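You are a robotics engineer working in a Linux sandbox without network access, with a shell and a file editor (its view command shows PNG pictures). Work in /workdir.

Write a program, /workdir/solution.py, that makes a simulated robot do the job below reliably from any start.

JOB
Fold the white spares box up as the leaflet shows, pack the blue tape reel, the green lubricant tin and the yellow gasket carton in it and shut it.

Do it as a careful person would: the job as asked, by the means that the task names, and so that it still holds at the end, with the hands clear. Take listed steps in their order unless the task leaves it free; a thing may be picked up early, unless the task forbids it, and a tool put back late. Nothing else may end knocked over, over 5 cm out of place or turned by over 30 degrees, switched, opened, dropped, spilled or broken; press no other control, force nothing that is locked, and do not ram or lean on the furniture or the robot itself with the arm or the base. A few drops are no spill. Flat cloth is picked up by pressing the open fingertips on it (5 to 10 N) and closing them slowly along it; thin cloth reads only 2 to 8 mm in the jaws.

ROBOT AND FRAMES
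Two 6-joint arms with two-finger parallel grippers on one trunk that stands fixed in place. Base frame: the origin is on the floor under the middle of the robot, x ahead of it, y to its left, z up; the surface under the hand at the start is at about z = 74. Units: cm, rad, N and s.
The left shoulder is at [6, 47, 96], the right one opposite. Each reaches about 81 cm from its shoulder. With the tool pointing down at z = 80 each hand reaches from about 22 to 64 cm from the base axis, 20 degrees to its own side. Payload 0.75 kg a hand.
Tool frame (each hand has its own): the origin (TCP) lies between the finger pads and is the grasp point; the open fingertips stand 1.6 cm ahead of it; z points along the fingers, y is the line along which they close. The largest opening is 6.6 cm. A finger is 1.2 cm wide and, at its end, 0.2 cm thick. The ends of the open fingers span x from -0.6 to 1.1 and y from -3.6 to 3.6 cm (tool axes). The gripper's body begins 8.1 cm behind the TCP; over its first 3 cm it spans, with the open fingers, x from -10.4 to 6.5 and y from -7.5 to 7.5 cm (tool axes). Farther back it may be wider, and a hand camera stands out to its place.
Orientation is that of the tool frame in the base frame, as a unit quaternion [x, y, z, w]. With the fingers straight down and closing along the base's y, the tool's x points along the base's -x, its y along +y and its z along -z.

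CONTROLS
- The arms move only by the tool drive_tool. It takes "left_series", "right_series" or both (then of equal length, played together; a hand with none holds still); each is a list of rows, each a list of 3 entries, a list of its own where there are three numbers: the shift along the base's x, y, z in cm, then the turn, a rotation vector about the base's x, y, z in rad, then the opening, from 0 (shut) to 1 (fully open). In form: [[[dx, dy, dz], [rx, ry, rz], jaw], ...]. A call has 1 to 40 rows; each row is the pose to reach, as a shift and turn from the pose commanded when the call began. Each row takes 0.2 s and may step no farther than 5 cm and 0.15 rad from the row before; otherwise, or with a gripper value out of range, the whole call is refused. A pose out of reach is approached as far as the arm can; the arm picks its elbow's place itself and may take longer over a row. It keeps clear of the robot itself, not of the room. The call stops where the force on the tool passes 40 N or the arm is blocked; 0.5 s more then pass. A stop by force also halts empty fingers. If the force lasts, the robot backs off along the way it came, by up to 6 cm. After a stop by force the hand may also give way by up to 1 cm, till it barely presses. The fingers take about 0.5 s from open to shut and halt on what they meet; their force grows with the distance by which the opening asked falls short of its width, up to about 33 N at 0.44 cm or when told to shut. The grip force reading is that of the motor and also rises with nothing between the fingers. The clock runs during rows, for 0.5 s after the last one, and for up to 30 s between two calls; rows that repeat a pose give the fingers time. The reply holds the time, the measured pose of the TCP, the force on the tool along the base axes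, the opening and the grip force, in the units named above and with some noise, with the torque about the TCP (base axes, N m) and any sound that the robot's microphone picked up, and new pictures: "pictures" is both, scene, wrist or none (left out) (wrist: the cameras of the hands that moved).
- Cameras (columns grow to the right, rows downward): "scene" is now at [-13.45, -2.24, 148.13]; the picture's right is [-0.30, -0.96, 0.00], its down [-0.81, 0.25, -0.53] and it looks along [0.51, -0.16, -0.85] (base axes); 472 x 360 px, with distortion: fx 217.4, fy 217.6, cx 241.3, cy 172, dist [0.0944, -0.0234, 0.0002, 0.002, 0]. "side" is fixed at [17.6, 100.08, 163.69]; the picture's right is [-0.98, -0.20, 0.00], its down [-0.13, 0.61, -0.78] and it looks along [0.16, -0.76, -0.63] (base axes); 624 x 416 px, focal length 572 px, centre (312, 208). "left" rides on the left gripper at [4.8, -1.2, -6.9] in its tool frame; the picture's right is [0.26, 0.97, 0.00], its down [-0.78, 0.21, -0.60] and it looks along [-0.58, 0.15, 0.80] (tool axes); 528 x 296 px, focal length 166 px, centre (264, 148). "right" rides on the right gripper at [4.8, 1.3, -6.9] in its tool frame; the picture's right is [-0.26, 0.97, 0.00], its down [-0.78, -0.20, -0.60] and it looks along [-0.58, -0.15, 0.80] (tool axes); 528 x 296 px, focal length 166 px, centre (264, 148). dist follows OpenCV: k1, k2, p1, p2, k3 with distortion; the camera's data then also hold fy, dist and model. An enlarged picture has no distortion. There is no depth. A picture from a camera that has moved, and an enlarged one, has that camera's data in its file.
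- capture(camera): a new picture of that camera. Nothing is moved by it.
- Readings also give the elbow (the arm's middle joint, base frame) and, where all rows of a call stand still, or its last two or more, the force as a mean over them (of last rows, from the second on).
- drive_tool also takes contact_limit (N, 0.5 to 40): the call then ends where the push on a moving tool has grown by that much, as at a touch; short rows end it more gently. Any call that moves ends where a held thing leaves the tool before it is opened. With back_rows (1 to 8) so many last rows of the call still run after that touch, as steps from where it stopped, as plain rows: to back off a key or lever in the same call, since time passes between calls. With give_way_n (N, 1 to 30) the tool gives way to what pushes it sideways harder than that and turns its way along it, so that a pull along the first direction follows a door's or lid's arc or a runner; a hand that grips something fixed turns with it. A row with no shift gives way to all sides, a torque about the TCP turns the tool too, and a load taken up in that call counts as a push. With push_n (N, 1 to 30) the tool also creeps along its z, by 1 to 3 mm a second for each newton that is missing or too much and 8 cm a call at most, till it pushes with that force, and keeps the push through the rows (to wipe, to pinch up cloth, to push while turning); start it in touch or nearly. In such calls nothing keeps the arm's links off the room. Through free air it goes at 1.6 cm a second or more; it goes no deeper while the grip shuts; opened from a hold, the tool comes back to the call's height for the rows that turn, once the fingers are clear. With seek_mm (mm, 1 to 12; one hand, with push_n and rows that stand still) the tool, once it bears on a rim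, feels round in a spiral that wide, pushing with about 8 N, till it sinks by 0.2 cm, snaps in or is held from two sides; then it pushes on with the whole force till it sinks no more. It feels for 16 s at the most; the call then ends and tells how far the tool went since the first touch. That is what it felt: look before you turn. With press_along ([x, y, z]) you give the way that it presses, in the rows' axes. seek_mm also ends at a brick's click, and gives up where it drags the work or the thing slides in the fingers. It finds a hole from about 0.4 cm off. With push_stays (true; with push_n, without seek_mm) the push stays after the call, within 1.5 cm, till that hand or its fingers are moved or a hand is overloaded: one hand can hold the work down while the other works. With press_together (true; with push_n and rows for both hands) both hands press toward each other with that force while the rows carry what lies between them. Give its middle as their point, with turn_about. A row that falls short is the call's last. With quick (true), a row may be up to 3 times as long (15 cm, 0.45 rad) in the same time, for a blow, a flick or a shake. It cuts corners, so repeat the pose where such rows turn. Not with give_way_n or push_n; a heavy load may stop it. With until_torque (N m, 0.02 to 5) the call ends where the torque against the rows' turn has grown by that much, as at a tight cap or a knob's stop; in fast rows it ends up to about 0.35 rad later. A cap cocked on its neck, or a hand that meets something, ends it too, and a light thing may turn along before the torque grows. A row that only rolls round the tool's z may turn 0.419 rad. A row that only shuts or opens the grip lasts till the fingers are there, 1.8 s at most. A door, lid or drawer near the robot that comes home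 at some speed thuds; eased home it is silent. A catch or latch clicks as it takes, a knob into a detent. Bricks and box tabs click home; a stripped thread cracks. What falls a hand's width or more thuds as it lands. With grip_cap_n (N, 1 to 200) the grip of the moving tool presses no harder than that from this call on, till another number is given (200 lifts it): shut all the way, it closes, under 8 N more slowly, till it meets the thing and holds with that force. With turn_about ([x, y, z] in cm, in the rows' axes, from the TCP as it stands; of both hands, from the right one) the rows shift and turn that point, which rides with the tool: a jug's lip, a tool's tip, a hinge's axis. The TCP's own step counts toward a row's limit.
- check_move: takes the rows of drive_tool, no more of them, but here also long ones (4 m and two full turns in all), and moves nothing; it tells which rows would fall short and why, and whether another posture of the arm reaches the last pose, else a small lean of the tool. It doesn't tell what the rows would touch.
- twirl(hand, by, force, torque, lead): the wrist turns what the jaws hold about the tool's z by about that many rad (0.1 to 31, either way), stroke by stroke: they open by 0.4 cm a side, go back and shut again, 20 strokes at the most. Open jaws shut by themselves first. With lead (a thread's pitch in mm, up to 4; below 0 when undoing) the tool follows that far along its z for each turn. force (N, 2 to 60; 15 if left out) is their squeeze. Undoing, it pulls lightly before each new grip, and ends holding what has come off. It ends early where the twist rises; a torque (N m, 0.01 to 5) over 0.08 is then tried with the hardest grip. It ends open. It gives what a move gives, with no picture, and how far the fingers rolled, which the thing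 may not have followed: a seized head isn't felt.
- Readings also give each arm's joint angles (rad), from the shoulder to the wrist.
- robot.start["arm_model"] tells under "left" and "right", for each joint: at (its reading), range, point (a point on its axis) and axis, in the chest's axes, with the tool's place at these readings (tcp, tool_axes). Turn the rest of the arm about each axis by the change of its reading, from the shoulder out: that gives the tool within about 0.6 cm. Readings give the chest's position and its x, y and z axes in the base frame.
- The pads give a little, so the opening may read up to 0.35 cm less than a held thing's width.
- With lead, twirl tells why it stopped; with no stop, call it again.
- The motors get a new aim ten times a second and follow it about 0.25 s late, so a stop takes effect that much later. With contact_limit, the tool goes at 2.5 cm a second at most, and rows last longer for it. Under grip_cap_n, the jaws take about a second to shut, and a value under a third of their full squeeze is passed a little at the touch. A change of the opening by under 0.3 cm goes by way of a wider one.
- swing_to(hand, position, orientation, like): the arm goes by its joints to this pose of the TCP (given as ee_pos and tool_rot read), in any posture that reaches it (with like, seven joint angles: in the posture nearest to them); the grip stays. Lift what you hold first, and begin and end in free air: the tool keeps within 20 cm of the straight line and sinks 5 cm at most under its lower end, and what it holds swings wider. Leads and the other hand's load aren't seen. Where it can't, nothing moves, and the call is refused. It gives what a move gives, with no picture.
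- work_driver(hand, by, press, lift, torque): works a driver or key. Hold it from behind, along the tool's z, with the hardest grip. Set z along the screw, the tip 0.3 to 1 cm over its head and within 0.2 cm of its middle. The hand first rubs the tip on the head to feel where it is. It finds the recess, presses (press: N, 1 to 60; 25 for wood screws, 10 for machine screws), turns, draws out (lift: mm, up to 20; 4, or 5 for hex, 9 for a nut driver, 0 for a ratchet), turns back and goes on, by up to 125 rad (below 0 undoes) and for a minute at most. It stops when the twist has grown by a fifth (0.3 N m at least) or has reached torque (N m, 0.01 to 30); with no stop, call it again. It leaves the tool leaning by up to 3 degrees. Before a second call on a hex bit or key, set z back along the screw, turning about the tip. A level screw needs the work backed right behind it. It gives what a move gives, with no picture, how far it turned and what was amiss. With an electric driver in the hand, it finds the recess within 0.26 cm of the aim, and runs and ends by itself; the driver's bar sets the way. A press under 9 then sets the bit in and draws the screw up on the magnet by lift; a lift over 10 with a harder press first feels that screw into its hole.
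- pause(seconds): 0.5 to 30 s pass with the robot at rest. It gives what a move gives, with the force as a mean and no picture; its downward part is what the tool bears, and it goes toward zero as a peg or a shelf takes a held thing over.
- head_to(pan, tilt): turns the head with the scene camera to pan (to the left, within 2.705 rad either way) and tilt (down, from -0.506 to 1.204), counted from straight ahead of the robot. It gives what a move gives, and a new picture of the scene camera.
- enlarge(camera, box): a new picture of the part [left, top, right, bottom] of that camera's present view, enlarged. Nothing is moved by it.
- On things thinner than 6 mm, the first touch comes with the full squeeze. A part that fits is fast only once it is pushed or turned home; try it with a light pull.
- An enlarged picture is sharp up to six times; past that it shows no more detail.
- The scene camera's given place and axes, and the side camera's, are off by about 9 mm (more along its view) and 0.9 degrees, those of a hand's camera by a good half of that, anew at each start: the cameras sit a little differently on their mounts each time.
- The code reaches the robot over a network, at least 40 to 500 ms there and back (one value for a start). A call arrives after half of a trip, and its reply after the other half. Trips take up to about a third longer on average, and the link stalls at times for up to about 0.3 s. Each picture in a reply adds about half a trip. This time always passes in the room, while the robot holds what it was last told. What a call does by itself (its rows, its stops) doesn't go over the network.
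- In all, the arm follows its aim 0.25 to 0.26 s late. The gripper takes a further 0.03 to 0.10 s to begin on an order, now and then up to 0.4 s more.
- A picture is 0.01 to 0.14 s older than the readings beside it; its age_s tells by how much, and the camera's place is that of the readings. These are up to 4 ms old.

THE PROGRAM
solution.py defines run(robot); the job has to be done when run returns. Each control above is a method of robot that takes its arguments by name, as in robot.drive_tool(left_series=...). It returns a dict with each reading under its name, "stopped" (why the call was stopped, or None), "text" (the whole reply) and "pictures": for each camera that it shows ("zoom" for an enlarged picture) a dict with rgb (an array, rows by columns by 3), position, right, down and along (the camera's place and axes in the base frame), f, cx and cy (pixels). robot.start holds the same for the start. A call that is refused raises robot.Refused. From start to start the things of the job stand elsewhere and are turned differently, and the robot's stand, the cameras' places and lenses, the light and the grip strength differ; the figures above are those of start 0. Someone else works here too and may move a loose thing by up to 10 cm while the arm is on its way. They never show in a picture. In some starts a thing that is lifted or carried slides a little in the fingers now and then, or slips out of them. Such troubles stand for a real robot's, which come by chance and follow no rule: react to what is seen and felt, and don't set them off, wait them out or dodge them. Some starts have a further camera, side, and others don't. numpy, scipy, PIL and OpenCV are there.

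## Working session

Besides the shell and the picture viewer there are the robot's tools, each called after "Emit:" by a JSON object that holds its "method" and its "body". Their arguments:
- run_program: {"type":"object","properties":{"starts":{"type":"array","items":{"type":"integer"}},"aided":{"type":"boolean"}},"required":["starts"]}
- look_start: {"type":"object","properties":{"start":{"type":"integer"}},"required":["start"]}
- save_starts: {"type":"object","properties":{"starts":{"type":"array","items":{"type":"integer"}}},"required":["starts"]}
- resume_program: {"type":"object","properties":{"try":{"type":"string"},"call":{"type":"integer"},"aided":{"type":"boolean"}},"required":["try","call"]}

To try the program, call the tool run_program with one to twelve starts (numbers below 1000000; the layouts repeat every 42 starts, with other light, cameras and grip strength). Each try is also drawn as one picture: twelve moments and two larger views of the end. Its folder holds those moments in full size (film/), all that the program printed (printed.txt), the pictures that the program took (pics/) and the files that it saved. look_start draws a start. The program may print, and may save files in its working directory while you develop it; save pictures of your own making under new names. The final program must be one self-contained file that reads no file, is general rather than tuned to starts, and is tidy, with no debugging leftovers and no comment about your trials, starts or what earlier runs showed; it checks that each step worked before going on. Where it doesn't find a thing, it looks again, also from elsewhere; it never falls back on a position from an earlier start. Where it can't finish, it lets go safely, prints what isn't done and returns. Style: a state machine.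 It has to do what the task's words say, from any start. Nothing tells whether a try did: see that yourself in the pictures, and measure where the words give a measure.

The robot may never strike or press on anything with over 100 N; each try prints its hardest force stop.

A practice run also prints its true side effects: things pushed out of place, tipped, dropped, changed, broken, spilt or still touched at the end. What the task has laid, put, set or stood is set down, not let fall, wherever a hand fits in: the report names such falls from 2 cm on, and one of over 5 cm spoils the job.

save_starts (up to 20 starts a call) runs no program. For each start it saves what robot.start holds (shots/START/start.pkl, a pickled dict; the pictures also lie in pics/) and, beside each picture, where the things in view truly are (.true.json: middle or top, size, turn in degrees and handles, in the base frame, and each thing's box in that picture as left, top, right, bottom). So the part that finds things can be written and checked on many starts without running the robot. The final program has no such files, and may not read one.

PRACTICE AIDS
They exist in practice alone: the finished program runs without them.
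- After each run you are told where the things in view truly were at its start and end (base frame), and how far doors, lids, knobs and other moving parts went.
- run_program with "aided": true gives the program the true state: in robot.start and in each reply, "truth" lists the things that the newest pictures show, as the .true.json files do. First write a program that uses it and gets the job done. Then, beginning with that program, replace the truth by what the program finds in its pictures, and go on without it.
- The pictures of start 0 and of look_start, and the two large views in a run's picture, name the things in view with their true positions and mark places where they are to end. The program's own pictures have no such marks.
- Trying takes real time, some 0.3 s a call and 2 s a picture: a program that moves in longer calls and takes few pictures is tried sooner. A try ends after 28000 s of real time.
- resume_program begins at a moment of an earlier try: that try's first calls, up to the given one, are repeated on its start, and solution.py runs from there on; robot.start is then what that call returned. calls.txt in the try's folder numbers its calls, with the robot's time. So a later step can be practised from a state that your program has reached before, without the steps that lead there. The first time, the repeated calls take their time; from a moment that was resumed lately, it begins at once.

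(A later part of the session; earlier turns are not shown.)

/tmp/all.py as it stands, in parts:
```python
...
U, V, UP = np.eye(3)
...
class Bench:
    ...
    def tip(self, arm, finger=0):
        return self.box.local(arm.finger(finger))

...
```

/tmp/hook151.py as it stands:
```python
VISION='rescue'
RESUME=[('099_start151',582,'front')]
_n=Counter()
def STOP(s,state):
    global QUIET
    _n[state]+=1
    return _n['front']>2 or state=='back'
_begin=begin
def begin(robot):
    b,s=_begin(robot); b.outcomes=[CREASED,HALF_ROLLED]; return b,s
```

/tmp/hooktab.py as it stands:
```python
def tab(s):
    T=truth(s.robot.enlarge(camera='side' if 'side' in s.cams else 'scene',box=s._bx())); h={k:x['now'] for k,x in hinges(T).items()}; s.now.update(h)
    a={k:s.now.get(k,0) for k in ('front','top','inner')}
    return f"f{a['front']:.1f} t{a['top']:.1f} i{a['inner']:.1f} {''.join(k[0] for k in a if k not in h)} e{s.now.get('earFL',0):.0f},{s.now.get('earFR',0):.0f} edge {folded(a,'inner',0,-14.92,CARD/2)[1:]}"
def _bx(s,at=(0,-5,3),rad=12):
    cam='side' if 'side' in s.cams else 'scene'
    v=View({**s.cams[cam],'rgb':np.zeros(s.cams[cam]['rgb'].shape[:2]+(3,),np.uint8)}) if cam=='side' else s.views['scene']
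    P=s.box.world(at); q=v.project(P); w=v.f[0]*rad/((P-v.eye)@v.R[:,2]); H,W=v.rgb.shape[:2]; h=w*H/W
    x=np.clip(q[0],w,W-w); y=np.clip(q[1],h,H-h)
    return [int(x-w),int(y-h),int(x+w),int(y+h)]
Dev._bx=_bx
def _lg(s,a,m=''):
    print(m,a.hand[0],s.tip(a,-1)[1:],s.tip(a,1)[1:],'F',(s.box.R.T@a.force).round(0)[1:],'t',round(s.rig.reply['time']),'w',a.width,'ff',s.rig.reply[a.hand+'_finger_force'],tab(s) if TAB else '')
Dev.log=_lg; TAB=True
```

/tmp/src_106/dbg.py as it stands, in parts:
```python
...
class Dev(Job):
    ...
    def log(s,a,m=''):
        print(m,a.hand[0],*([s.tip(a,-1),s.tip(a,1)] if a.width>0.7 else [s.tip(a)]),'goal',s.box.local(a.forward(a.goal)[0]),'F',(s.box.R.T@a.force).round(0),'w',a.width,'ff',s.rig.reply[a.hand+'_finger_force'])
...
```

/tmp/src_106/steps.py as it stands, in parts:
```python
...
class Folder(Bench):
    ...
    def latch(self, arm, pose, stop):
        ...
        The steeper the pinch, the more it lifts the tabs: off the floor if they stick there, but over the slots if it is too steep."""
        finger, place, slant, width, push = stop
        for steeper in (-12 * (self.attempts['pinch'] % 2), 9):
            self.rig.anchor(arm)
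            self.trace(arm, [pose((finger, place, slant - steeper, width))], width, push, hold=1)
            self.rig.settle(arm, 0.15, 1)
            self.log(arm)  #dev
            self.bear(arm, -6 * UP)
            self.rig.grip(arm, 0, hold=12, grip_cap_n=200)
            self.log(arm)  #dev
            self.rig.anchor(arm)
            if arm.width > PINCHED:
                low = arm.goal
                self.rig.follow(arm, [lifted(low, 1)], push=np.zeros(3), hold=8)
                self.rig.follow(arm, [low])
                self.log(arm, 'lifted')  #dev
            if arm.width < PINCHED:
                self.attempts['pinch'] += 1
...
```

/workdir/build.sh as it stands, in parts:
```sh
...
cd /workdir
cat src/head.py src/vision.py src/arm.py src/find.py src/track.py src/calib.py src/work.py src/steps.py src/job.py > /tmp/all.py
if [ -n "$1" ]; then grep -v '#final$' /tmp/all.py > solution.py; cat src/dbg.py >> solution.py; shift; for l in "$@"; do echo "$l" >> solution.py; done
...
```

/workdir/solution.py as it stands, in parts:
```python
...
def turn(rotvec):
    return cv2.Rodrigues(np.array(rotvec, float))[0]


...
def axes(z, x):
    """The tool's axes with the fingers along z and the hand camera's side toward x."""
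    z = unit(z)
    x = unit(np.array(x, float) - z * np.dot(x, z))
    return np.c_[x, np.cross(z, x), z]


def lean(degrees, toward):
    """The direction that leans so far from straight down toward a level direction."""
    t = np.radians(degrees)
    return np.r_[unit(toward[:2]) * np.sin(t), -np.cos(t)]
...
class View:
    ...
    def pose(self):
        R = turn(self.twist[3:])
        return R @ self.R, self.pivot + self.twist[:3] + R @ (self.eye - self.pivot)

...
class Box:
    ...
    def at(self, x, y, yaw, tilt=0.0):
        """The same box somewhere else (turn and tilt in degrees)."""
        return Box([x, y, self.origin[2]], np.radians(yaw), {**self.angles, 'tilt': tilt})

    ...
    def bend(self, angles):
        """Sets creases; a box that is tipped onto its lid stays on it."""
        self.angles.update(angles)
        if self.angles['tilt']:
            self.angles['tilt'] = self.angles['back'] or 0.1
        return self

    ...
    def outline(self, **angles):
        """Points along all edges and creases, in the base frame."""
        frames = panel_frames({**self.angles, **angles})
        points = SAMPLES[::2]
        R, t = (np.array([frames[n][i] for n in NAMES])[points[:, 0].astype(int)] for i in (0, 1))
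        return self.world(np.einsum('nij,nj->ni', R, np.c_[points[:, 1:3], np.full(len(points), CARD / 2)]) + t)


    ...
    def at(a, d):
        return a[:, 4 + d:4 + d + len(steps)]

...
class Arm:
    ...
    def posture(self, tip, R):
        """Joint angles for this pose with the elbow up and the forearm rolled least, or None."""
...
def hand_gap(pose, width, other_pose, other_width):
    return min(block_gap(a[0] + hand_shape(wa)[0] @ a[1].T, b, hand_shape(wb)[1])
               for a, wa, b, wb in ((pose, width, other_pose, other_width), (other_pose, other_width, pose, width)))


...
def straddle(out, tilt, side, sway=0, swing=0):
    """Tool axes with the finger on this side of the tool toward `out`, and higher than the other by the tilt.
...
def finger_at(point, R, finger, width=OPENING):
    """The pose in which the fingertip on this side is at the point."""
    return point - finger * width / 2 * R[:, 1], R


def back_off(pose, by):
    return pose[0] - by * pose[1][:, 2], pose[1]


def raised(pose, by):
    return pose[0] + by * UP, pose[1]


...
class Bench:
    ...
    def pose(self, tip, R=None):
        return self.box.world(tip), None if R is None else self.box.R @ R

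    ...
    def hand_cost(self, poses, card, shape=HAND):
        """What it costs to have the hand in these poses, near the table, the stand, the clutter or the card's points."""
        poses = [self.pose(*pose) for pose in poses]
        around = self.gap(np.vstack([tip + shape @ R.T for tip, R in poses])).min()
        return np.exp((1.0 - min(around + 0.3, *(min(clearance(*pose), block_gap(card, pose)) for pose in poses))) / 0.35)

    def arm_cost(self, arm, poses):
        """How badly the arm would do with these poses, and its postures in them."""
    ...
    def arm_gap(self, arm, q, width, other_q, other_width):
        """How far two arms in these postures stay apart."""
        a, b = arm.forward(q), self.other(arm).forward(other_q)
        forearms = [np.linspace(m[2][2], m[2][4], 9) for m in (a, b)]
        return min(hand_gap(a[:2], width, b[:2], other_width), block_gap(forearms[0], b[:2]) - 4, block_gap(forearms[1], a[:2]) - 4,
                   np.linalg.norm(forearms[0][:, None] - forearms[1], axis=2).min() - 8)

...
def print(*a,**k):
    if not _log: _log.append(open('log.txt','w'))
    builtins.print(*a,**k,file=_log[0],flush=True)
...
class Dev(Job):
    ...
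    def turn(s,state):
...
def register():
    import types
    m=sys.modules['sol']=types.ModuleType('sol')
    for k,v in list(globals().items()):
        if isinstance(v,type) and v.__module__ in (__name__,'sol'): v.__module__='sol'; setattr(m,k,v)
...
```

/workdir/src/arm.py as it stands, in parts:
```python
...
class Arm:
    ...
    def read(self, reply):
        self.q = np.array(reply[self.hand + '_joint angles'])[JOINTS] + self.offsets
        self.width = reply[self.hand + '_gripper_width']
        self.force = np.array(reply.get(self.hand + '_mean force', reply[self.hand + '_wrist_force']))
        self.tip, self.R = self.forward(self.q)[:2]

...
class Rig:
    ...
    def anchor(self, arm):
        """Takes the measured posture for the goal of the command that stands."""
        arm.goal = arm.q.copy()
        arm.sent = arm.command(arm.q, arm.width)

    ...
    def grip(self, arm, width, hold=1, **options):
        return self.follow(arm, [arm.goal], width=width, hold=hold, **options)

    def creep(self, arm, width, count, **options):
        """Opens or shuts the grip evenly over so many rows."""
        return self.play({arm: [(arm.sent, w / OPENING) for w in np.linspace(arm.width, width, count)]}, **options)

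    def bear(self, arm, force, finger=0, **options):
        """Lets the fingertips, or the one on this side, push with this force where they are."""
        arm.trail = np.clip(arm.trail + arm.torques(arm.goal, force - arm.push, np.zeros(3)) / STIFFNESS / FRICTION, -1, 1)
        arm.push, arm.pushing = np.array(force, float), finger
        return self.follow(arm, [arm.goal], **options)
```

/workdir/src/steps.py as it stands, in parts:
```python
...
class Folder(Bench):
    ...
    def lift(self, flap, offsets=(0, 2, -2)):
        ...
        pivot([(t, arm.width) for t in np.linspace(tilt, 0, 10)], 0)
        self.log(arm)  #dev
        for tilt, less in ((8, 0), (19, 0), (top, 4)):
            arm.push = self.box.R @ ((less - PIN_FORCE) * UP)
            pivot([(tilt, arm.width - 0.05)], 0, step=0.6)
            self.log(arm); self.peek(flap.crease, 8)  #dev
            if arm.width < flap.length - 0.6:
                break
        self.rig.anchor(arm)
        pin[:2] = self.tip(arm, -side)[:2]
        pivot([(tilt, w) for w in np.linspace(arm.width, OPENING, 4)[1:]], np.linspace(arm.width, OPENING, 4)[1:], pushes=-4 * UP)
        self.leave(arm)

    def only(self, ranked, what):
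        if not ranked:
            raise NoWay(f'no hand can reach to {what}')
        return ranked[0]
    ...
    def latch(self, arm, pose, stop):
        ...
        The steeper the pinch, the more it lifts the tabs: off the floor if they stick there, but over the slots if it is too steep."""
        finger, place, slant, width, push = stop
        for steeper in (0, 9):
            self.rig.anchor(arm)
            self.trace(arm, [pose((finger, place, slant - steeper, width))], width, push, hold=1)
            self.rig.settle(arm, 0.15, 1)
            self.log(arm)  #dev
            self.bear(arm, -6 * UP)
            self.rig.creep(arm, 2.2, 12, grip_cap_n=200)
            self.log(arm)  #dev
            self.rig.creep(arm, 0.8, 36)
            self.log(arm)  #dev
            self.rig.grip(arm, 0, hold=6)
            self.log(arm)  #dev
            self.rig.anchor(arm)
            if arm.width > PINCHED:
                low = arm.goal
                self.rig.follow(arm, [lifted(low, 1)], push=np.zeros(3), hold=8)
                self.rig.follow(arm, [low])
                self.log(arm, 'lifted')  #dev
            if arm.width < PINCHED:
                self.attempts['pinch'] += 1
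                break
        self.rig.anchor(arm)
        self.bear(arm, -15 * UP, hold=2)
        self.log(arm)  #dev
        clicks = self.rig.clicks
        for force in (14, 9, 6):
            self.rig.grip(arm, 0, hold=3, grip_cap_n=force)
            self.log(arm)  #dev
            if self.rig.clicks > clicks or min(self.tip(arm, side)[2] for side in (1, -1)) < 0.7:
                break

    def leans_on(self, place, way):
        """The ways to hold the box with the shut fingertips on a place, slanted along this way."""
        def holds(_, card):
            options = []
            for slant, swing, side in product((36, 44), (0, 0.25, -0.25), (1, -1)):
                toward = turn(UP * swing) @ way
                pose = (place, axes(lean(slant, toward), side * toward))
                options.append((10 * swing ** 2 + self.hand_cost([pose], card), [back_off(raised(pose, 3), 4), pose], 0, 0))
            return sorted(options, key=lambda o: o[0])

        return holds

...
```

```bash
cd /workdir; grep -v price $(ls -d runs/*_start151 | tail -1)/log.txt | cut -c1-200 | grep -v '^\[-[0-9]'
```

```text
resume ('099_start151', 582, 'front')
   track 11 0 0.82
   see 590 ([34.8, 3.9, 74.1], 3.0, 0) 
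   VISION err [ 0.1 -0.1  0.3  0. ] {} 3s
== front call 590 t 1683 real 7 spot [35.   4.2  3.8  0. ]
   pair roll the front wall right [10.8  4.1  5.1  1.8] [-3 -1  6] hold [-1.5   2.2   0.43] [-0.42 -0.52 -0.74] 3.0
 r [-6.89  2.1 ] [-3.54  1.  ] F [ 3. -3.] t 1745 w 3.53 ff 1.9 f86.4 t60.8 i90.3  e90,90 edge [-3.46  1.39]
   STOP 617 stopped in row 12 (right hand): the held thing left the tool; the commanded pose is now the measured one
 r [-6.06  1.61] [-3.94  0.95] F [-4.  1.] t 1753 w 2.22 ff 2.7 f89.1 t64.2 i105.7  e90,90 edge [-4.62  0.78]
   STOP 620 stopped in row 4 (right hand): the held thing left the tool; the commanded pose is now the measured one
 r [-5.53  1.51] [-4.28  1.13] F [-1.  2.] t 1766 w 1.3 ff 19.8 f90.6 t67.7 i112.3  e90,90 edge [-5.29  0.65]
 r [-5.28  1.83] [-4.18  1.5 ] F [-5.  8.] t 1769 w 1.15 ff 32.8 f90.6 t66.4 i113.5  e90,90 edge [-5.29  0.67]
 r [-5.15  1.06] [-3.91  0.71] F [-4. 13.] t 1771 w 1.29 ff 33.1 f90.6 t66.6 i113.3  e90,90 edge [-5.29  0.67]
 r [-5.34  0.71] [-3.93  0.31] F [ 2. 12.] t 1774 w 1.47 ff 13.3 f90.6 t66.7 i113.2  e90,90 edge [-5.29  0.66]
   track 11 0 0.8
   see 635 ([33.9, 4.9, 74.2], 4.0, 0) earFR 89 earFL 89 front 52 top 46 inner 67
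   VISION err [ 0.2 -0.1  0.2  0. ] {'inner': -28, 'top': 29, 'earFL': -5, 'earFR': -5} 3s
== front call 635 t 1786 real 96 spot [34.1  5.2  4.8  0. ]
   pair roll the front wall right [8.7 4.1 3.7 2. ] [-3 -1  6] hold [0.   3.4  0.43] [-0.32 -0.42 -0.85] 5.0
 r [-6.69  2.48] [-3.32  1.39] F [-9.  1.] t 1853 w 3.54 ff 1.8 f86.2 t59.3 i90.4  e89,89 edge [-3.39  1.47]
 r [-5.91  1.63] [-3.78  0.97] F [-1.  1.] t 1858 w 2.23 ff 2.9 f89.2 t59.8 i109.2  e90,90 edge [-4.58  0.83]
 r [-5.36  1.69] [-4.1   1.31] F [-0.  2.] t 1868 w 1.32 ff 19.2 f90.6 t67.3 i112.7  e90,90 edge [-5.3   0.66]
 r [-5.28  1.79] [-4.17  1.45] F [-3.  7.] t 1871 w 1.16 ff 32.7 f90.6 t65.9 i114.0  e90,90 edge [-5.29  0.67]
 r [-4.97  1.52] [-3.85  1.21] F [-1. 12.] t 1874 w 1.16 ff 32.8 f90.6 t65.6 i114.2  e90,90 edge [-5.29  0.68]
 r [-5.24  0.9 ] [-3.87  0.51] F [2. 7.] t 1876 w 1.42 ff 15.8 f90.6 t66.1 i113.7  e90,90 edge [-5.29  0.67]
   track 11 0 0.82
   see 680 ([32.7, 6.1, 74.2], 5.0, 0) front 52 top 46 inner 68
   VISION err [ 0.1 -0.1  0.6  0. ] {'inner': -23, 'top': 24, 'earFL': -5, 'earFR': -5} 3s
== front call 680 t 1888 real 176 spot [32.9  6.5  5.2  0. ]
```

```bash
cd /workdir; python3 - <<'E'
s=open('src/steps.py').read()
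old=s[s.index("        self.rig.anchor(arm)\n        self.bear(arm, -15 * UP, hold=2)"):s.index("    def leans_on")]
new='''        self.rig.anchor(arm)
        self.bear(arm, -6 * UP, hold=2)
        self.log(arm)  #dev
        for w in (1.0, 1.35, 1.0, 1.45, 1.1, 1.55, 1.2, 1.65, 1.3, 1.75, 1.4):
            self.rig.grip(arm, w, hold=2)
            self.log(arm, w)  #dev

'''
open('src/steps.py','w').write(s.replace(old,new))
E
sed -i "s/_n\['front'\]>2/_n['front']>1/" /tmp/hook151.py
./build.sh dev "$(cat /tmp/hook151.py /tmp/hooktab.py)"
```

```text
(no output)
```

Emit:
{"method": "resume_program", "body": {"try": "098_start151", "call": 688, "aided": true}}

```text
start 151: the program ran to its end; ended at 1807 s after 73 calls; force stops 0; side effects: none; picture: runs/104_start151/film.png
truly, at the start (base frame, cm): white spares box middle [36.2, 18.1, 74.1], turned -112.0 degrees; blue tape reel middle [44.2, -8.9, 74.8], turned -171.0 degrees; white spares box inside top [36.3, 18.1, 74.3], turned -112.0 degrees; green lubricant tin middle [33.4, -4.2, 74.9], turned -162.0 degrees; yellow gasket carton middle [55.0, -3.4, 74.9], turned 163.0 degrees; white spares box front wall middle [28.7, 21.1, 74.1], turned to -0.0 degrees (shut 90.0, open 0.0); white spares box right side middle [32.0, 7.6, 74.1], turned to 0.0 degrees (shut 90.0, open 0.0); white spares box wall top middle [26.3, 22.0, 74.1], turned to -0.0 degrees (shut 90.0, open 0.0); white spares box right front ear middle [24.3, 10.7, 74.1], turned to -0.0 degrees (shut 90.0, open 0.0); white spares box inner wall middle [24.1, 22.9, 74.1], turned to -0.0 degrees (shut 90.0, open 0.0); white spares box back wall middle [43.7, 15.2, 74.1], turned to -0.0 degrees (shut 90.0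, open 0.0); white spares box right back ear middle [39.5, 4.7, 74.1], turned to 0.0 degrees (shut 90.0, open 0.0); black diffuser middle [32.3, -24.2, 75.2], turned -90.0 degrees; white spares box left side middle [40.3, 28.7, 74.1], turned to 0.0 degrees (shut 90.0, open 0.0); white spares box left front ear middle [32.6, 31.7, 74.1], turned to -0.0 degrees (shut 90.0, open 0.0); black diffuser middle [41.1, -24.2, 75.2], turned -90.0 degrees
truly, at the end (base frame, cm): white spares box middle [33.5, 7.2, 74.2], turned 5.0 degrees; blue tape reel middle [54.4, -17.7, 74.8], turned 176.0 degrees; white spares box inside top [33.5, 7.4, 74.3], turned 5.0 degrees; green lubricant tin middle [34.7, -40.2, 74.9], turned -164.0 degrees; yellow gasket carton middle [61.5, -40.7, 74.9], turned 72.0 degrees; clamp bridge middle [30.3, 45.0, 74.7], turned 0.0 degrees; cream impeller middle [32.3, -33.0, 75.0], turned -90.0 degrees; clamp bridge middle [35.8, 45.0, 74.7], turned 0.0 degrees; black diffuser middle [32.3, -24.2, 75.2], turned -90.0 degrees; white spares box lid flap middle [31.6, 29.9, 74.2], turned to 0.0 degrees (shut 90.0, open 0.0); black thumb knob middle [42.8, 41.8, 74.9], turned -90.0 degrees; cream impeller middle [41.1, -33.0, 75.0], turned -73.0 degrees; black diffuser middle [41.1, -24.2, 75.2], turned -90.0 degrees; black thumb knob middle [42.8, 48.2, 74.9], turned -90.0 degrees; blue valve cap middle [50.0, 41.8, 75.7], turned -90.0 degrees; white spares box lid middle [32.2, 22.8, 74.2], turned to 0.0 degrees (shut 90.0, open 0.0)
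truly, parts that move: white spares box front wall turns from 90 (shut) to 0 (open) degrees: -0 at the start, -0 to 91.1 on the way, 52.4 at the end; white spares box right side turns from 90 (shut) to 0 (open) degrees: 0 at the start, 0 to 91.7 on the way, 91 at the end; white spares box wall top turns from 90 (shut) to 0 (open) degrees: -0 at the start, -0 to 61.8 on the way, 39.3 at the end; white spares box right front ear turns from 90 (shut) to 0 (open) degrees: -0 at the start, -0 to 103.8 on the way, 92.1 at the end; white spares box inner wall turns from 90 (shut) to 0 (open) degrees: -0 at the start, -0 to 91.3 on the way, 32.9 at the end; white spares box back wall turns from 90 (shut) to 0 (open) degrees: -0 at the start, -0.1 to 1.1 on the way, -0 at the end; white spares box right back ear turns from 90 (shut) to 0 (open) degrees: 0 at the start, 0 to 85.1 on the way, 85 at the end; white spares box left side turns from 90 (shut) to 0 (open) degrees: 0 at the start, 0 to 91.7 on the way, 91 at the end
front real 159
```

```bash
cd /workdir; grep -v price $(ls -d runs/*_start151 | tail -1)/log.txt | cut -c1-200 | grep -v '^\[-[0-9]'
```

```text
resume ('099_start151', 582, 'front')
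   track 11 0 0.82
   see 590 ([34.8, 3.9, 74.1], 3.0, 0) 
   VISION err [ 0.1 -0.1  0.3  0. ] {} 3s
== front call 590 t 1683 real 7 spot [35.   4.2  3.8  0. ]
   pair roll the front wall right [10.8  4.1  5.1  1.8] [-3 -1  6] hold [-1.5   2.2   0.43] [-0.42 -0.52 -0.74] 3.0
 r [-6.67  2.2 ] [-3.34  1.12] F [ 7. -1.] t 1746 w 3.5 ff 1.6 f86.5 t61.3 i90.1  e90,90 edge [-3.47  1.37]
 r [-6.05  2.06] [-3.78  1.34] F [-3.  2.] t 1752 w 2.38 ff 5.7 f56.9 t43.7 i50.0  e88,89 edge [-4.62  6.38]
 r [-4.8   2.59] [-3.67  2.27] F [-0.  6.] t 1762 w 1.18 ff 16.8 f74.0 t29.0 i28.0  e89,89 edge [-4.3   7.98]
 r [-4.28  2.78] [-3.81  2.64] F [-3.  7.] t 1765 w 0.49 ff 33.4 f91.0 t15.1 i14.4  e101,101 edge [-3.6   8.56]
 r [-4.3   2.67] [-3.85  2.54] F [-3.  7.] t 1767 w 0.47 ff 33.0 f91.1 t15.1 i14.2  e104,104 edge [-3.6   8.57]
1.0 r [-4.92  2.53] [-3.68  2.16] F [3. 7.] t 1770 w 1.3 ff 13.1 f72.1 t33.4 i27.4  e93,93 edge [-4.31  7.84]
1.35 r [-5.22  2.42] [-3.74  1.97] F [4. 7.] t 1772 w 1.55 ff 7.9 f66.9 t38.1 i31.2  e92,92 edge [-4.51  7.54]
1.0 r [-4.91  2.58] [-3.61  2.2 ] F [3. 8.] t 1774 w 1.36 ff 13.6 f70.9 t33.0 i28.8  e92,92 edge [-4.42  7.82]
1.45 r [-5.22  2.49] [-3.61  2.02] F [5. 6.] t 1776 w 1.68 ff 9.6 f58.7 t45.2 i32.9  e92,92 edge [-5.05  7.23]
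1.1 r [-5.08  2.6 ] [-3.65  2.19] F [-0.  7.] t 1779 w 1.49 ff 16.5 f61.9 t43.1 i29.2  e92,92 edge [-4.95  7.48]
1.55 r [-5.38  2.47] [-3.63  1.95] F [-1.  6.] t 1781 w 1.83 ff 12.5 f54.3 t45.9 i32.8  e92,92 edge [-5.55  7.24]
1.2 r [-5.1   2.59] [-3.64  2.16] F [1. 9.] t 1783 w 1.52 ff 16.9 f58.9 t44.0 i32.0  e92,92 edge [-5.14  7.34]
1.65 r [-5.35  2.47] [-3.65  1.96] F [-1.  6.] t 1786 w 1.78 ff 8.7 f56.8 t47.4 i32.9  e91,92 edge [-5.15  7.14]
1.3 r [-5.2  2.6] [-3.63  2.14] F [0. 8.] t 1788 w 1.64 ff 15.4 f58.9 t45.8 i31.7  e91,92 edge [-5.04  7.25]
1.75 r [-5.43  2.39] [-3.53  1.83] F [1. 5.] t 1791 w 1.98 ff 8.9 f52.3 t46.0 i32.9  e91,92 edge [-5.79  7.24]
1.4 r [-5.24  2.55] [-3.61  2.07] F [-2.  7.] t 1793 w 1.69 ff 13.1 f55.7 t46.3 i32.9  e91,92 edge [-5.35  7.21]
   track 11 0 0.8
   see 655 ([33.5, 7.2, 74.2], 5.0, 0) earFR 92 earFL 91 front 52 top 39 inner 33
   VISION err [ 0.1 -0.1  0.5  0. ] {'inner': 7, 'top': -7} 3s
== front call 655 t 1805 real 159 spot [33.7  7.6  5.1  0. ]
```

```bash
cd /workdir; python3 - <<'E'
s=open('src/steps.py').read()
s=s.replace('''            self.rig.creep(arm, 2.2, 12, grip_cap_n=200)
            self.log(arm)  #dev
            self.rig.creep(arm, 0.8, 36)
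            self.log(arm)  #dev
            self.rig.grip(arm, 0, hold=6)
''','''            self.rig.grip(arm, 0, hold=12, grip_cap_n=200)
''')
open('src/steps.py','w').write(s)
E
./build.sh dev "$(cat /tmp/hook151.py /tmp/hooktab.py)"
```

```text
(no output)
```

Emit:
{"method": "resume_program", "body": {"try": "098_start151", "call": 688, "aided": true}}

```text
start 151: the program ran to its end; ended at 1815 s after 80 calls; force stops 0; side effects: none; picture: runs/105_start151/film.png
truly, at the start (base frame, cm): white spares box middle [36.2, 18.1, 74.1], turned -112.0 degrees; blue tape reel middle [44.2, -8.9, 74.8], turned -171.0 degrees; white spares box inside top [36.3, 18.1, 74.3], turned -112.0 degrees; green lubricant tin middle [33.4, -4.2, 74.9], turned -162.0 degrees; yellow gasket carton middle [55.0, -3.4, 74.9], turned 163.0 degrees; white spares box front wall middle [28.7, 21.1, 74.1], turned to -0.0 degrees (shut 90.0, open 0.0); white spares box right side middle [32.0, 7.6, 74.1], turned to 0.0 degrees (shut 90.0, open 0.0); white spares box wall top middle [26.3, 22.0, 74.1], turned to -0.0 degrees (shut 90.0, open 0.0); white spares box right front ear middle [24.3, 10.7, 74.1], turned to -0.0 degrees (shut 90.0, open 0.0); white spares box inner wall middle [24.1, 22.9, 74.1], turned to -0.0 degrees (shut 90.0, open 0.0); white spares box back wall middle [43.7, 15.2, 74.1], turned to -0.0 degrees (shut 90.0, open 0.0); white spares box right back ear middle [39.5, 4.7, 74.1], turned to 0.0 degrees (shut 90.0, open 0.0); black diffuser middle [32.3, -24.2, 75.2], turned -90.0 degrees; white spares box left side middle [40.3, 28.7, 74.1], turned to 0.0 degrees (shut 90.0, open 0.0); white spares box left front ear middle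 [32.6, 31.7, 74.1], turned to -0.0 degrees (shut 90.0, open 0.0); black diffuser middle [41.1, -24.2, 75.2], turned -90.0 degrees
truly, at the end (base frame, cm): white spares box middle [33.3, 6.3, 74.1], turned 5.0 degrees; blue tape reel middle [54.4, -17.7, 74.8], turned 176.0 degrees; white spares box inside top [33.3, 6.4, 74.3], turned 5.0 degrees; green lubricant tin middle [34.7, -40.2, 74.9], turned -164.0 degrees; yellow gasket carton middle [61.5, -40.7, 74.9], turned 72.0 degrees; clamp bridge middle [30.3, 45.0, 74.7], turned 0.0 degrees; clamp bridge middle [35.8, 45.0, 74.7], turned 0.0 degrees; cream impeller middle [32.3, -33.0, 75.0], turned -90.0 degrees; black diffuser middle [32.3, -24.2, 75.2], turned -90.0 degrees; black thumb knob middle [42.8, 41.8, 74.9], turned -90.0 degrees; cream impeller middle [41.1, -33.0, 75.0], turned -73.0 degrees; white spares box lid flap middle [31.3, 28.9, 74.2], turned to -0.0 degrees (shut 90.0, open 0.0); black diffuser middle [41.1, -24.2, 75.2], turned -90.0 degrees; black thumb knob middle [42.8, 48.2, 74.9], turned -90.0 degrees; blue valve cap middle [50.0, 41.8, 75.7], turned -90.0 degrees; white spares box lid middle [31.9, 21.8, 74.2], turned to -0.0 degrees (shut 90.0, open 0.0)
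truly, parts that move: white spares box front wall turns from 90 (shut) to 0 (open) degrees: -0 at the start, -0 to 91.5 on the way, 52.8 at the end; white spares box right side turns from 90 (shut) to 0 (open) degrees: 0 at the start, 0 to 91.7 on the way, 90.7 at the end; white spares box wall top turns from 90 (shut) to 0 (open) degrees: -0 at the start, -0 to 61.4 on the way, 33.4 at the end; white spares box right front ear turns from 90 (shut) to 0 (open) degrees: -0 at the start, -0 to 111.7 on the way, 92.7 at the end; white spares box inner wall turns from 90 (shut) to 0 (open) degrees: -0 at the start, -0 to 127.7 on the way, 39.7 at the end; white spares box back wall turns from 90 (shut) to 0 (open) degrees: -0 at the start, -0.9 to 0.4 on the way, 0 at the end; white spares box right back ear turns from 90 (shut) to 0 (open) degrees: 0 at the start, 0 to 85.1 on the way, 85 at the end; white spares box left side turns from 90 (shut) to 0 (open) degrees: 0 at the start, 0 to 91.7 on the way, 88.7 at the end
front real 191
```

```bash
cd /workdir; grep -v price $(ls -d runs/*_start151 | tail -1)/log.txt | cut -c1-200 | grep -v '^\[-[0-9]'
```

```text
resume ('099_start151', 582, 'front')
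   track 11 0 0.82
   see 590 ([34.8, 3.9, 74.1], 3.0, 0) 
   VISION err [ 0.1 -0.1  0.3  0. ] {} 3s
== front call 590 t 1683 real 10 spot [35.   4.2  3.8  0. ]
   pair roll the front wall right [10.8  4.1  5.1  1.8] [-3 -1  6] hold [-1.5   2.2   0.43] [-0.42 -0.52 -0.74] 3.0
 r [-6.7   2.47] [-3.19  1.33] F [-5. -1.] t 1749 w 3.69 ff 10.2 f85.0 t45.8 i98.3  e89,89 edge [-3.21  1.88]
 r [-6.25  2.12] [-3.14  1.16] F [-2.  1.] t 1755 w 3.26 ff 32.2 f88.4 t21.2 i127.2  e90,90 edge [-3.6   1.69]
lifted r [-6.32  2.82] [-3.19  1.85] F [-3.  1.] t 1761 w 3.28 ff 31.3 f88.4 t20.4 i127.7  e90,90 edge [-3.59  1.7 ]
 r [-6.66  2.58] [-3.5   1.15] F [-10.   2.] t 1765 w 3.47 ff 0.0 f52.8 t35.4 i76.0  e89,89 edge [-4.65  5.33]
 r [-4.38  2.71] [-3.7   2.43] F [-3. 10.] t 1770 w 0.74 ff 33.0 f91.5 t20.2 i19.4  e112,112 edge [-2.9   8.11]
 r [-4.38  2.71] [-3.7   2.43] F [-3. 10.] t 1772 w 0.74 ff 32.6 f91.5 t20.7 i18.7  e112,112 edge [-2.9   8.11]
1.0 r [-4.83  2.28] [-3.64  1.77] F [-0.  7.] t 1775 w 1.29 ff 14.0 f83.8 t27.1 i29.8  e93,93 edge [-3.01  7.6 ]
1.35 r [-5.03  2.2 ] [-3.59  1.58] F [-1.  5.] t 1777 w 1.57 ff 9.2 f79.9 t31.9 i33.2  e91,92 edge [-3.11  7.31]
1.0 r [-4.79  2.27] [-3.62  1.78] F [-0.  6.] t 1779 w 1.27 ff 11.2 f85.6 t26.0 i28.7  e91,92 edge [-2.89  7.63]
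1.45 r [-4.96  2.27] [-3.53  1.66] F [1. 6.] t 1782 w 1.55 ff 3.5 f80.0 t31.1 i33.5  e91,92 edge [-3.13  7.34]
1.1 r [-4.81  2.3 ] [-3.6   1.79] F [-4.  6.] t 1785 w 1.31 ff 10.7 f84.9 t26.6 i29.2  e91,92 edge [-2.92  7.61]
1.55 r [-5.15  2.09] [-3.6   1.41] F [-2.  5.] t 1787 w 1.7 ff 6.8 f79.5 t33.4 i34.5  e91,92 edge [-3.04  7.16]
1.2 r [-4.96  2.13] [-3.66  1.57] F [1. 6.] t 1790 w 1.41 ff 10.0 f84.3 t26.6 i32.4  e91,92 edge [-2.86  7.46]
1.65 r [-5.13  2.32] [-3.44  1.6 ] F [-1.  6.] t 1792 w 1.84 ff 8.5 f73.4 t39.0 i36.3  e91,92 edge [-3.44  6.98]
1.3 r [-4.77  2.34] [-3.5   1.79] F [-4.  7.] t 1795 w 1.39 ff 6.5 f81.3 t29.6 i31.5  e91,92 edge [-3.13  7.48]
1.75 r [-5.11  2.1 ] [-3.36  1.34] F [7. 6.] t 1798 w 1.91 ff 6.5 f74.7 t39.1 i36.6  e91,92 edge [-3.27  6.9 ]
1.4 r [-4.97  2.16] [-3.59  1.56] F [4. 6.] t 1801 w 1.51 ff 4.4 f82.6 t29.9 i31.7  e93,93 edge [-2.94  7.39]
   track 11 0 0.8
   see 662 ([33.3, 6.3, 74.1], 5.0, 0) earFR 93 earFL 93 front 53 top 33 inner 40
   VISION err [ 0.1 -0.1  0.4  0. ] {'earFL': -10, 'earFR': -4} 3s
== front call 662 t 1813 real 191 spot [33.5  6.6  5.5  0. ]
```

```bash
cd /workdir; cat > /tmp/plan.py <<'E'
import importlib.util,numpy as np,pickle,sys,os
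from itertools import product
os.chdir('/tmp')
sp=importlib.util.spec_from_file_location('s','/workdir/solution.py'); m=importlib.util.module_from_spec(sp); sys.modules['s']=m; sp.loader.exec_module(m); m.register()
b,_=pickle.load(open('/workdir/runs/099_start151/ck0582.pkl','rb')); b.clutter,b.zone,_=pickle.load(open('/workdir/runs/099_start151/base.pkl','rb'))
U,V,UP=m.U,m.V,m.UP
for spot in ((35,3,3,0),(33,6,12,0),(35,0,3,0)):
  b.box=b.box.at(*spot).bend(m.ROLLED)
  for side0,sway in ((-1,6),(-1,0),(-1,-6),(1,0)):
    pin=m.finger_at(np.array([-3,-5.15,1.3]),m.straddle(-V,18,side0,sway),-side0,1.4)
    q=b.right.posture(*b.pose(*pin))
    if q is None: print('no',side0,sway); continue
    res=[]
    for u,slant,head,roll in product((5,7,-8),(15,25,35,45),range(0,360,30),(1,-1)):
        tw=m.turn(UP*np.radians(head))@U
        R=m.axes(m.lean(slant,tw),roll*V); pose=(np.array([u,-5.5,4.8]),R)
        g=m.hand_gap(pose,0,pin,1.4)
        if g<0.8: continue
        poses=[m.back_off(m.raised(pose,2),4),pose]
        c,path=b.arm_cost(b.left,poses)
        if path is None: continue
        g=min(b.arm_gap(b.left,p,0,q,1.4) for p in path)
        res.append((round(c+b.hand_cost(poses,b.box.outline())+np.exp((2-g)/.5),1),round(g,1),u,slant,head,roll))
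    print(spot,side0,sway,[tuple(float(x) for x in r) for r in sorted(res)[:4]])
E
OMP_NUM_THREADS=1 python3 /tmp/plan.py
```

```text
(35, 3, 3, 0) -1 6 []
(35, 3, 3, 0) -1 0 []
(35, 3, 3, 0) -1 -6 []
(35, 3, 3, 0) 1 0 []
(33, 6, 12, 0) -1 6 []
(33, 6, 12, 0) -1 0 []
no -1 -6
(33, 6, 12, 0) 1 0 [(2.6, 2.0, 7.0, 45.0, 210.0, -1.0), (2.8, 2.0, 7.0, 45.0, 210.0, 1.0)]
(35, 0, 3, 0) -1 6 []
(35, 0, 3, 0) -1 0 []
(35, 0, 3, 0) -1 -6 []
(35, 0, 3, 0) 1 0 []
```

```bash
cd /workdir; sed -n 1,40p src/arm.py | cut -c1-170; cat >> /tmp/plan.py <<'E'
print('--- other offsets / sways')
for spot in ((35,3,3,0),(33,6,12,0)):
  b.box=b.box.at(*spot).bend(m.ROLLED)
  for off,side0,sway in product((-3,0,3),(-1,),(-20,6,20,32)):
    pin=m.finger_at(np.array([off,-5.15,1.3]),m.straddle(-V,18,side0,sway),-side0,1.4)
    c0,q=b.arm_cost(b.right,[pin])
    if q is None: print('no',off,side0,sway); continue
    q=q[0]; res=[]
    for u,slant,head,roll in product((8,-8),(25,35,45,55),range(0,360,20),(1,-1)):
        tw=m.turn(UP*np.radians(head))@U
        R=m.axes(m.lean(slant,tw),roll*V+0.01*U); pose=(np.array([u,-5.5,4.8]),R)
        g=m.hand_gap(pose,0,pin,1.4)
        if g<0.8: continue
        poses=[m.back_off(m.raised(pose,2),4),pose]
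        c,path=b.arm_cost(b.left,poses)
        if path is None: continue
        g=min(b.arm_gap(b.left,p,0,q,1.4) for p in path)
        res.append((round(c+b.hand_cost(poses,b.box.outline())+np.exp((2-g)/.5),1),round(g,1),u,slant,head,roll))
    print(spot,off,sway,pin[1][:,0].round(1),round(c0,1),[tuple(float(x) for x in r) for r in sorted(res)[:3]])
E
OMP_NUM_THREADS=1 python3 /tmp/plan.py | sed -n '/---/,$p'
```

```text
# ---------------------------------------------------------------- arms
JOINTS = [0, 1, 3, 4, 5, 6]
STIFFNESS = np.array([43, 265, 227, 10.4, 37, 10.4]) * 100      # of the joints, N cm / rad
FRICTION = np.array([4, 10, 6, 3, 2.4, 5.5]) / 1000             # how far a moving joint trails its command, rad
WEIGHT, WEIGHT_BACK = 9.3, 20.6                                 # the hand sags under this load, so far behind its tips


class Arm:
    """One arm: its kinematics, what was last commanded, and how its readings differ from the truth."""

    def __init__(self, start, hand):
        model = start['arm_model'][hand]
        chest, origin = np.array(start['chest axes']).T, np.array(start['chest position'])
        self.hand = hand
        self.home = np.array(model['at'])[JOINTS]
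        self.limits = np.array(model['range'])[JOINTS] + [0.04, -0.04]
        self.points = np.array(model['point'])[JOINTS] @ chest.T + origin
        self.axes = np.array([unit(chest @ a) for a in np.array(model['axis'])[JOINTS]])
        self.R0 = Rot.from_matrix(chest @ np.array(model['tool_axes']).T).as_matrix()
        self.p0 = chest @ model['tcp'] + origin + self.R0 @ TIP
        self.offsets = np.zeros(6)      # true joint angles less their readings
        self.mount = np.zeros(6)        # true hand camera less its given place, in tool axes
        self.read(start)
        self.jaw = min(1.0, self.width / OPENING)
        self.restart()

    def read(self, reply):
        self.q = np.array(reply[self.hand + '_joint angles'])[JOINTS] + self.offsets
        self.width = reply[self.hand + '_gripper_width']
        self.force = np.array(reply.get(self.hand + '_mean force', reply[self.hand + '_wrist_force']))
        self.tip, self.R = self.forward(self.q)[:2]

    def restart(self):
        """Begins anew from the measured pose, in which the hand is taken to bear on nothing."""
        self.goal = self.q.copy()
        self.trail = np.zeros(6)
        self.push, self.pushing = np.zeros(3), 0
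        self.sent = self.command(self.q)
--- other offsets / sways
no -3 -1 -20
(35, 3, 3, 0) -3 6 [-1.  -0.  -0.1] 0.2 []
(35, 3, 3, 0) -3 20 [-0.9 -0.1 -0.3] 0.1 [(1.7, 2.4, 8.0, 55.0, 240.0, 1.0), (1.8, 2.3, 8.0, 55.0, 240.0, -1.0), (5.8, 1.2, 8.0, 45.0, 240.0, 1.0)]
(35, 3, 3, 0) -3 32 [-0.8 -0.2 -0.5] 0.2 [(0.8, 3.7, 8.0, 35.0, 240.0, -1.0), (0.8, 3.7, 8.0, 35.0, 240.0, 1.0), (0.8, 4.4, 8.0, 45.0, 240.0, -1.0)]
no 0 -1 -20
(35, 3, 3, 0) 0 6 [-1.  -0.  -0.1] 0.7 [(4620000.6, 1.1, -8.0, 45.0, 20.0, -1.0), (5277001.1, 1.1, -8.0, 45.0, 20.0, 1.0), (151141654.8, 2.2, -8.0, 55.0, 20.0, -1.0)]
(35, 3, 3, 0) 0 20 [-0.9 -0.1 -0.3] 0.2 []
(35, 3, 3, 0) 0 32 [-0.8 -0.2 -0.5] 0.2 [(1.5, 2.7, 8.0, 55.0, 240.0, -1.0), (1.5, 2.7, 8.0, 55.0, 240.0, 1.0), (2.5, 1.7, 8.0, 45.0, 240.0, 1.0)]
no 3 -1 -20
(35, 3, 3, 0) 3 6 [-1.  -0.  -0.1] 2.9 [(6696.8, -2.3, -8.0, 25.0, 20.0, 1.0), (16974.5, -2.9, -8.0, 25.0, 40.0, 1.0), (146399.9, -0.5, -8.0, 35.0, 20.0, 1.0)]
(35, 3, 3, 0) 3 20 [-0.9 -0.1 -0.3] 0.3 [(3669132.0, 0.8, -8.0, 45.0, 0.0, 1.0), (4620031.6, 0.2, -8.0, 45.0, 20.0, -1.0), (5277030.4, 0.2, -8.0, 45.0, 20.0, 1.0)]
(35, 3, 3, 0) 3 32 [-0.8 -0.2 -0.5] 0.2 []
no -3 -1 -20
(33, 6, 12, 0) -3 6 [-1.  -0.  -0.1] 0.5 []
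(33, 6, 12, 0) -3 20 [-0.9 -0.1 -0.3] 0.2 [(0.7, 2.9, 8.0, 45.0, 220.0, 1.0), (0.9, 2.9, 8.0, 45.0, 220.0, -1.0), (1.0, 2.4, 8.0, 55.0, 240.0, 1.0)]
(33, 6, 12, 0) -3 32 [-0.8 -0.2 -0.5] 0.2 [(0.2, 3.7, 8.0, 35.0, 240.0, 1.0), (0.3, 2.8, 8.0, 25.0, 240.0, 1.0), (0.3, 4.0, 8.0, 25.0, 220.0, 1.0)]
no 0 -1 -20
(33, 6, 12, 0) 0 6 [-1.  -0.  -0.1] 2.5 [(205529.7, -2.6, -8.0, 35.0, 20.0, -1.0), (19182175.7, -0.8, -8.0, 45.0, 20.0, 1.0), (20534424.7, -0.8, -8.0, 45.0, 20.0, -1.0)]
(33, 6, 12, 0) 0 20 [-0.9 -0.1 -0.3] 0.3 [(2.9, 1.7, 8.0, 55.0, 220.0, -1.0), (2.9, 1.7, 8.0, 55.0, 220.0, 1.0)]
(33, 6, 12, 0) 0 32 [-0.8 -0.2 -0.5] 0.2 [(0.6, 3.7, 8.0, 45.0, 220.0, 1.0), (0.7, 2.7, 8.0, 55.0, 240.0, 1.0), (0.7, 3.7, 8.0, 45.0, 220.0, -1.0)]
no 3 -1 -20
no 3 -1 6
(33, 6, 12, 0) 3 20 [-0.9 -0.1 -0.3] 0.8 [(19182586.0, -1.3, -8.0, 45.0, 20.0, 1.0), (20534846.2, -1.3, -8.0, 45.0, 20.0, -1.0), (62891635.2, -0.5, -8.0, 45.0, 0.0, -1.0)]
(33, 6, 12, 0) 3 32 [-0.8 -0.2 -0.5] 0.3 [(1.8, 2.2, 8.0, 55.0, 220.0, -1.0), (1.8, 2.2, 8.0, 55.0, 220.0, 1.0)]
```

Emit:
{"method": "resume_program", "body": {"try": "098_start151", "call": 688, "aided": true}}

```text
start 151: the program ran to its end; ended at 1796 s after 70 calls; force stops 0; side effects: none; picture: runs/106_start151/film.png
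truly, at the start (base frame, cm): white spares box middle [36.2, 18.1, 74.1], turned -112.0 degrees; blue tape reel middle [44.2, -8.9, 74.8], turned -171.0 degrees; white spares box inside top [36.3, 18.1, 74.3], turned -112.0 degrees; green lubricant tin middle [33.4, -4.2, 74.9], turned -162.0 degrees; yellow gasket carton middle [55.0, -3.4, 74.9], turned 163.0 degrees; white spares box front wall middle [28.7, 21.1, 74.1], turned to -0.0 degrees (shut 90.0, open 0.0); white spares box right side middle [32.0, 7.6, 74.1], turned to 0.0 degrees (shut 90.0, open 0.0); white spares box wall top middle [26.3, 22.0, 74.1], turned to -0.0 degrees (shut 90.0, open 0.0); white spares box right front ear middle [24.3, 10.7, 74.1], turned to -0.0 degrees (shut 90.0, open 0.0); white spares box inner wall middle [24.1, 22.9, 74.1], turned to -0.0 degrees (shut 90.0, open 0.0); white spares box back wall middle [43.7, 15.2, 74.1], turned to -0.0 degrees (shut 90.0, open 0.0); white spares box right back ear middle [39.5, 4.7, 74.1], turned to 0.0 degrees (shut 90.0, open 0.0); black diffuser middle [32.3, -24.2, 75.2], turned -90.0 degrees; white spares box left side middle [40.3, 28.7, 74.1], turned to 0.0 degrees (shut 90.0, open 0.0); white spares box left front ear middle [32.6, 31.7, 74.1], turned to -0.0 degrees (shut 90.0, open 0.0); black diffuser middle [41.1, -24.2, 75.2], turned -90.0 degrees
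truly, at the end (base frame, cm): white spares box middle [34.5, 4.7, 74.1], turned 5.0 degrees; blue tape reel middle [54.4, -17.7, 74.8], turned 176.0 degrees; white spares box inside top [34.5, 4.9, 74.3], turned 5.0 degrees; green lubricant tin middle [34.7, -40.2, 74.9], turned -164.0 degrees; yellow gasket carton middle [61.5, -40.7, 74.9], turned 72.0 degrees; clamp bridge middle [30.3, 45.0, 74.7], turned 0.0 degrees; clamp bridge middle [35.8, 45.0, 74.7], turned 0.0 degrees; cream impeller middle [32.3, -33.0, 75.0], turned -90.0 degrees; black diffuser middle [32.3, -24.2, 75.2], turned -90.0 degrees; black thumb knob middle [42.8, 41.8, 74.9], turned -90.0 degrees; cream impeller middle [41.1, -33.0, 75.0], turned -73.0 degrees; white spares box lid flap middle [32.6, 27.4, 74.2], turned to 0.0 degrees (shut 90.0, open 0.0); black diffuser middle [41.1, -24.2, 75.2], turned -90.0 degrees; black thumb knob middle [42.8, 48.2, 74.9], turned -90.0 degrees; blue valve cap middle [50.0, 41.8, 75.7], turned -90.0 degrees; blue valve cap middle [50.0, 48.2, 75.7], turned -90.0 degrees
truly, parts that move: white spares box front wall turns from 90 (shut) to 0 (open) degrees: -0 at the start, -0 to 90.6 on the way, 52.1 at the end; white spares box right side turns from 90 (shut) to 0 (open) degrees: 0 at the start, 0 to 91.7 on the way, 91.2 at the end; white spares box wall top turns from 90 (shut) to 0 (open) degrees: -0 at the start, -0 to 69.2 on the way, 45.5 at the end; white spares box right front ear turns from 90 (shut) to 0 (open) degrees: -0 at the start, -0 to 90.6 on the way, 89.3 at the end; white spares box inner wall turns from 90 (shut) to 0 (open) degrees: -0 at the start, -0 to 112 on the way, 66.3 at the end; white spares box back wall turns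 from 90 (shut) to 0 (open) degrees: -0 at the start, -0 to 0.9 on the way, -0 at the end; white spares box right back ear turns from 90 (shut) to 0 (open) degrees: 0 at the start, 0 to 85.1 on the way, 85.1 at the end; white spares box left side turns from 90 (shut) to 0 (open) degrees: 0 at the start, 0 to 91.7 on the way, 91.3 at the end
front real 146
```

```bash
cd /workdir; grep -v price $(ls -d runs/*_start151 | tail -1)/log.txt | cut -c1-200 | grep -v '^\[-[0-9]'
```

```text
resume ('099_start151', 582, 'front')
   track 11 0 0.82
   see 590 ([34.8, 3.9, 74.1], 3.0, 0) 
   VISION err [ 0.1 -0.1  0.3  0. ] {} 2s
== front call 590 t 1683 real 10 spot [35.   4.2  3.8  0. ]
   pair roll the front wall right [10.8  4.1  5.1  1.8] [-3 -1  6] hold [-1.5   2.2   0.43] [-0.42 -0.52 -0.74] 3.0
 r [-6.69  2.27] [-3.34  1.2 ] F [-7.  2.] t 1748 w 3.52 ff 1.4 f87.1 t63.0 i92.2  e90,90 edge [-3.68  1.2 ]
 r [-5.36  1.77] [-4.04  1.37] F [-1.  6.] t 1754 w 1.38 ff 32.3 f90.6 t68.3 i111.7  e90,90 edge [-5.29  0.65]
 r [-5.36  1.77] [-4.04  1.37] F [2. 6.] t 1756 w 1.38 ff 32.0 f90.6 t67.9 i112.0  e90,90 edge [-5.29  0.65]
1.0 r [-5.27  1.86] [-3.97  1.46] F [-6.  5.] t 1758 w 1.36 ff 17.0 f90.6 t67.9 i112.0  e90,90 edge [-5.29  0.65]
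1.35 r [-5.35  1.77] [-3.98  1.35] F [1. 4.] t 1761 w 1.43 ff 3.8 f90.6 t68.9 i111.1  e90,90 edge [-5.29  0.64]
1.0 r [-5.3   1.72] [-3.97  1.31] F [2. 5.] t 1763 w 1.39 ff 17.7 f90.6 t68.8 i111.2  e90,90 edge [-5.29  0.64]
1.45 r [-5.51  1.67] [-4.04  1.21] F [1. 4.] t 1766 w 1.54 ff 3.6 f90.6 t69.0 i111.0  e90,90 edge [-5.29  0.64]
1.1 r [-5.47  1.66] [-4.08  1.22] F [-2.  4.] t 1768 w 1.46 ff 15.8 f90.6 t68.8 i111.2  e90,90 edge [-5.29  0.64]
1.55 r [-5.58  1.75] [-4.02  1.26] F [-4.  2.] t 1770 w 1.63 ff 2.6 f90.2 t68.5 i110.6  e90,90 edge [-5.23  0.65]
1.2 r [-5.51  1.66] [-4.1   1.22] F [1. 5.] t 1772 w 1.47 ff 15.1 f90.6 t69.0 i111.0  e90,90 edge [-5.29  0.64]
1.65 r [-5.68  1.72] [-4.03  1.2 ] F [-3.  3.] t 1774 w 1.73 ff 3.2 f90.3 t68.2 i109.1  e91,91 edge [-5.1   0.66]
1.3 r [-5.51  1.67] [-4.1   1.22] F [-2.  4.] t 1777 w 1.48 ff 9.5 f90.6 t68.5 i111.4  e90,90 edge [-5.28  0.65]
1.75 r [-5.71  1.61] [-4.01  1.07] F [-3.  3.] t 1779 w 1.79 ff 2.7 f89.8 t69.2 i107.6  e90,90 edge [-5.07  0.65]
1.4 r [-5.55  1.64] [-4.1   1.18] F [-5.  3.] t 1782 w 1.52 ff 7.1 f90.6 t68.3 i111.7  e90,90 edge [-5.29  0.65]
   track 11 0 0.8
   see 652 ([34.5, 4.7, 74.1], 5.0, 0) earFR 89 earFL 89 front 52 top 46 inner 66
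   VISION err [ 0.1 -0.1  0.5  0. ] {'inner': -23, 'top': 24, 'earFL': -5, 'earFR': -5} 3s
== front call 652 t 1793 real 146 spot [34.7  5.1  5.1  0. ]
```

```bash
cd /workdir; python3 - <<'E'
s=open('src/steps.py').read()
old=s[s.index("        self.rig.anchor(arm)\n        self.bear(arm, -6 * UP, hold=2)"):s.index("    def leans_on")]
new='''        clicks = self.rig.clicks
        for down, force in ((15, 200), (15, 14), (22, 14), (28, 14), (28, 9), (28, 6)):
            self.rig.anchor(arm)
            self.bear(arm, -down * UP, hold=3, grip_cap_n=force)
            self.log(arm)  #dev
            if self.rig.clicks > clicks or min(self.tip(arm, side)[2] for side in (1, -1)) < 0.5:
                break

'''
open('src/steps.py','w').write(s.replace(old,new))
E
./build.sh dev "$(cat /tmp/hook151.py /tmp/hooktab.py)"
```

```text
(no output)
```

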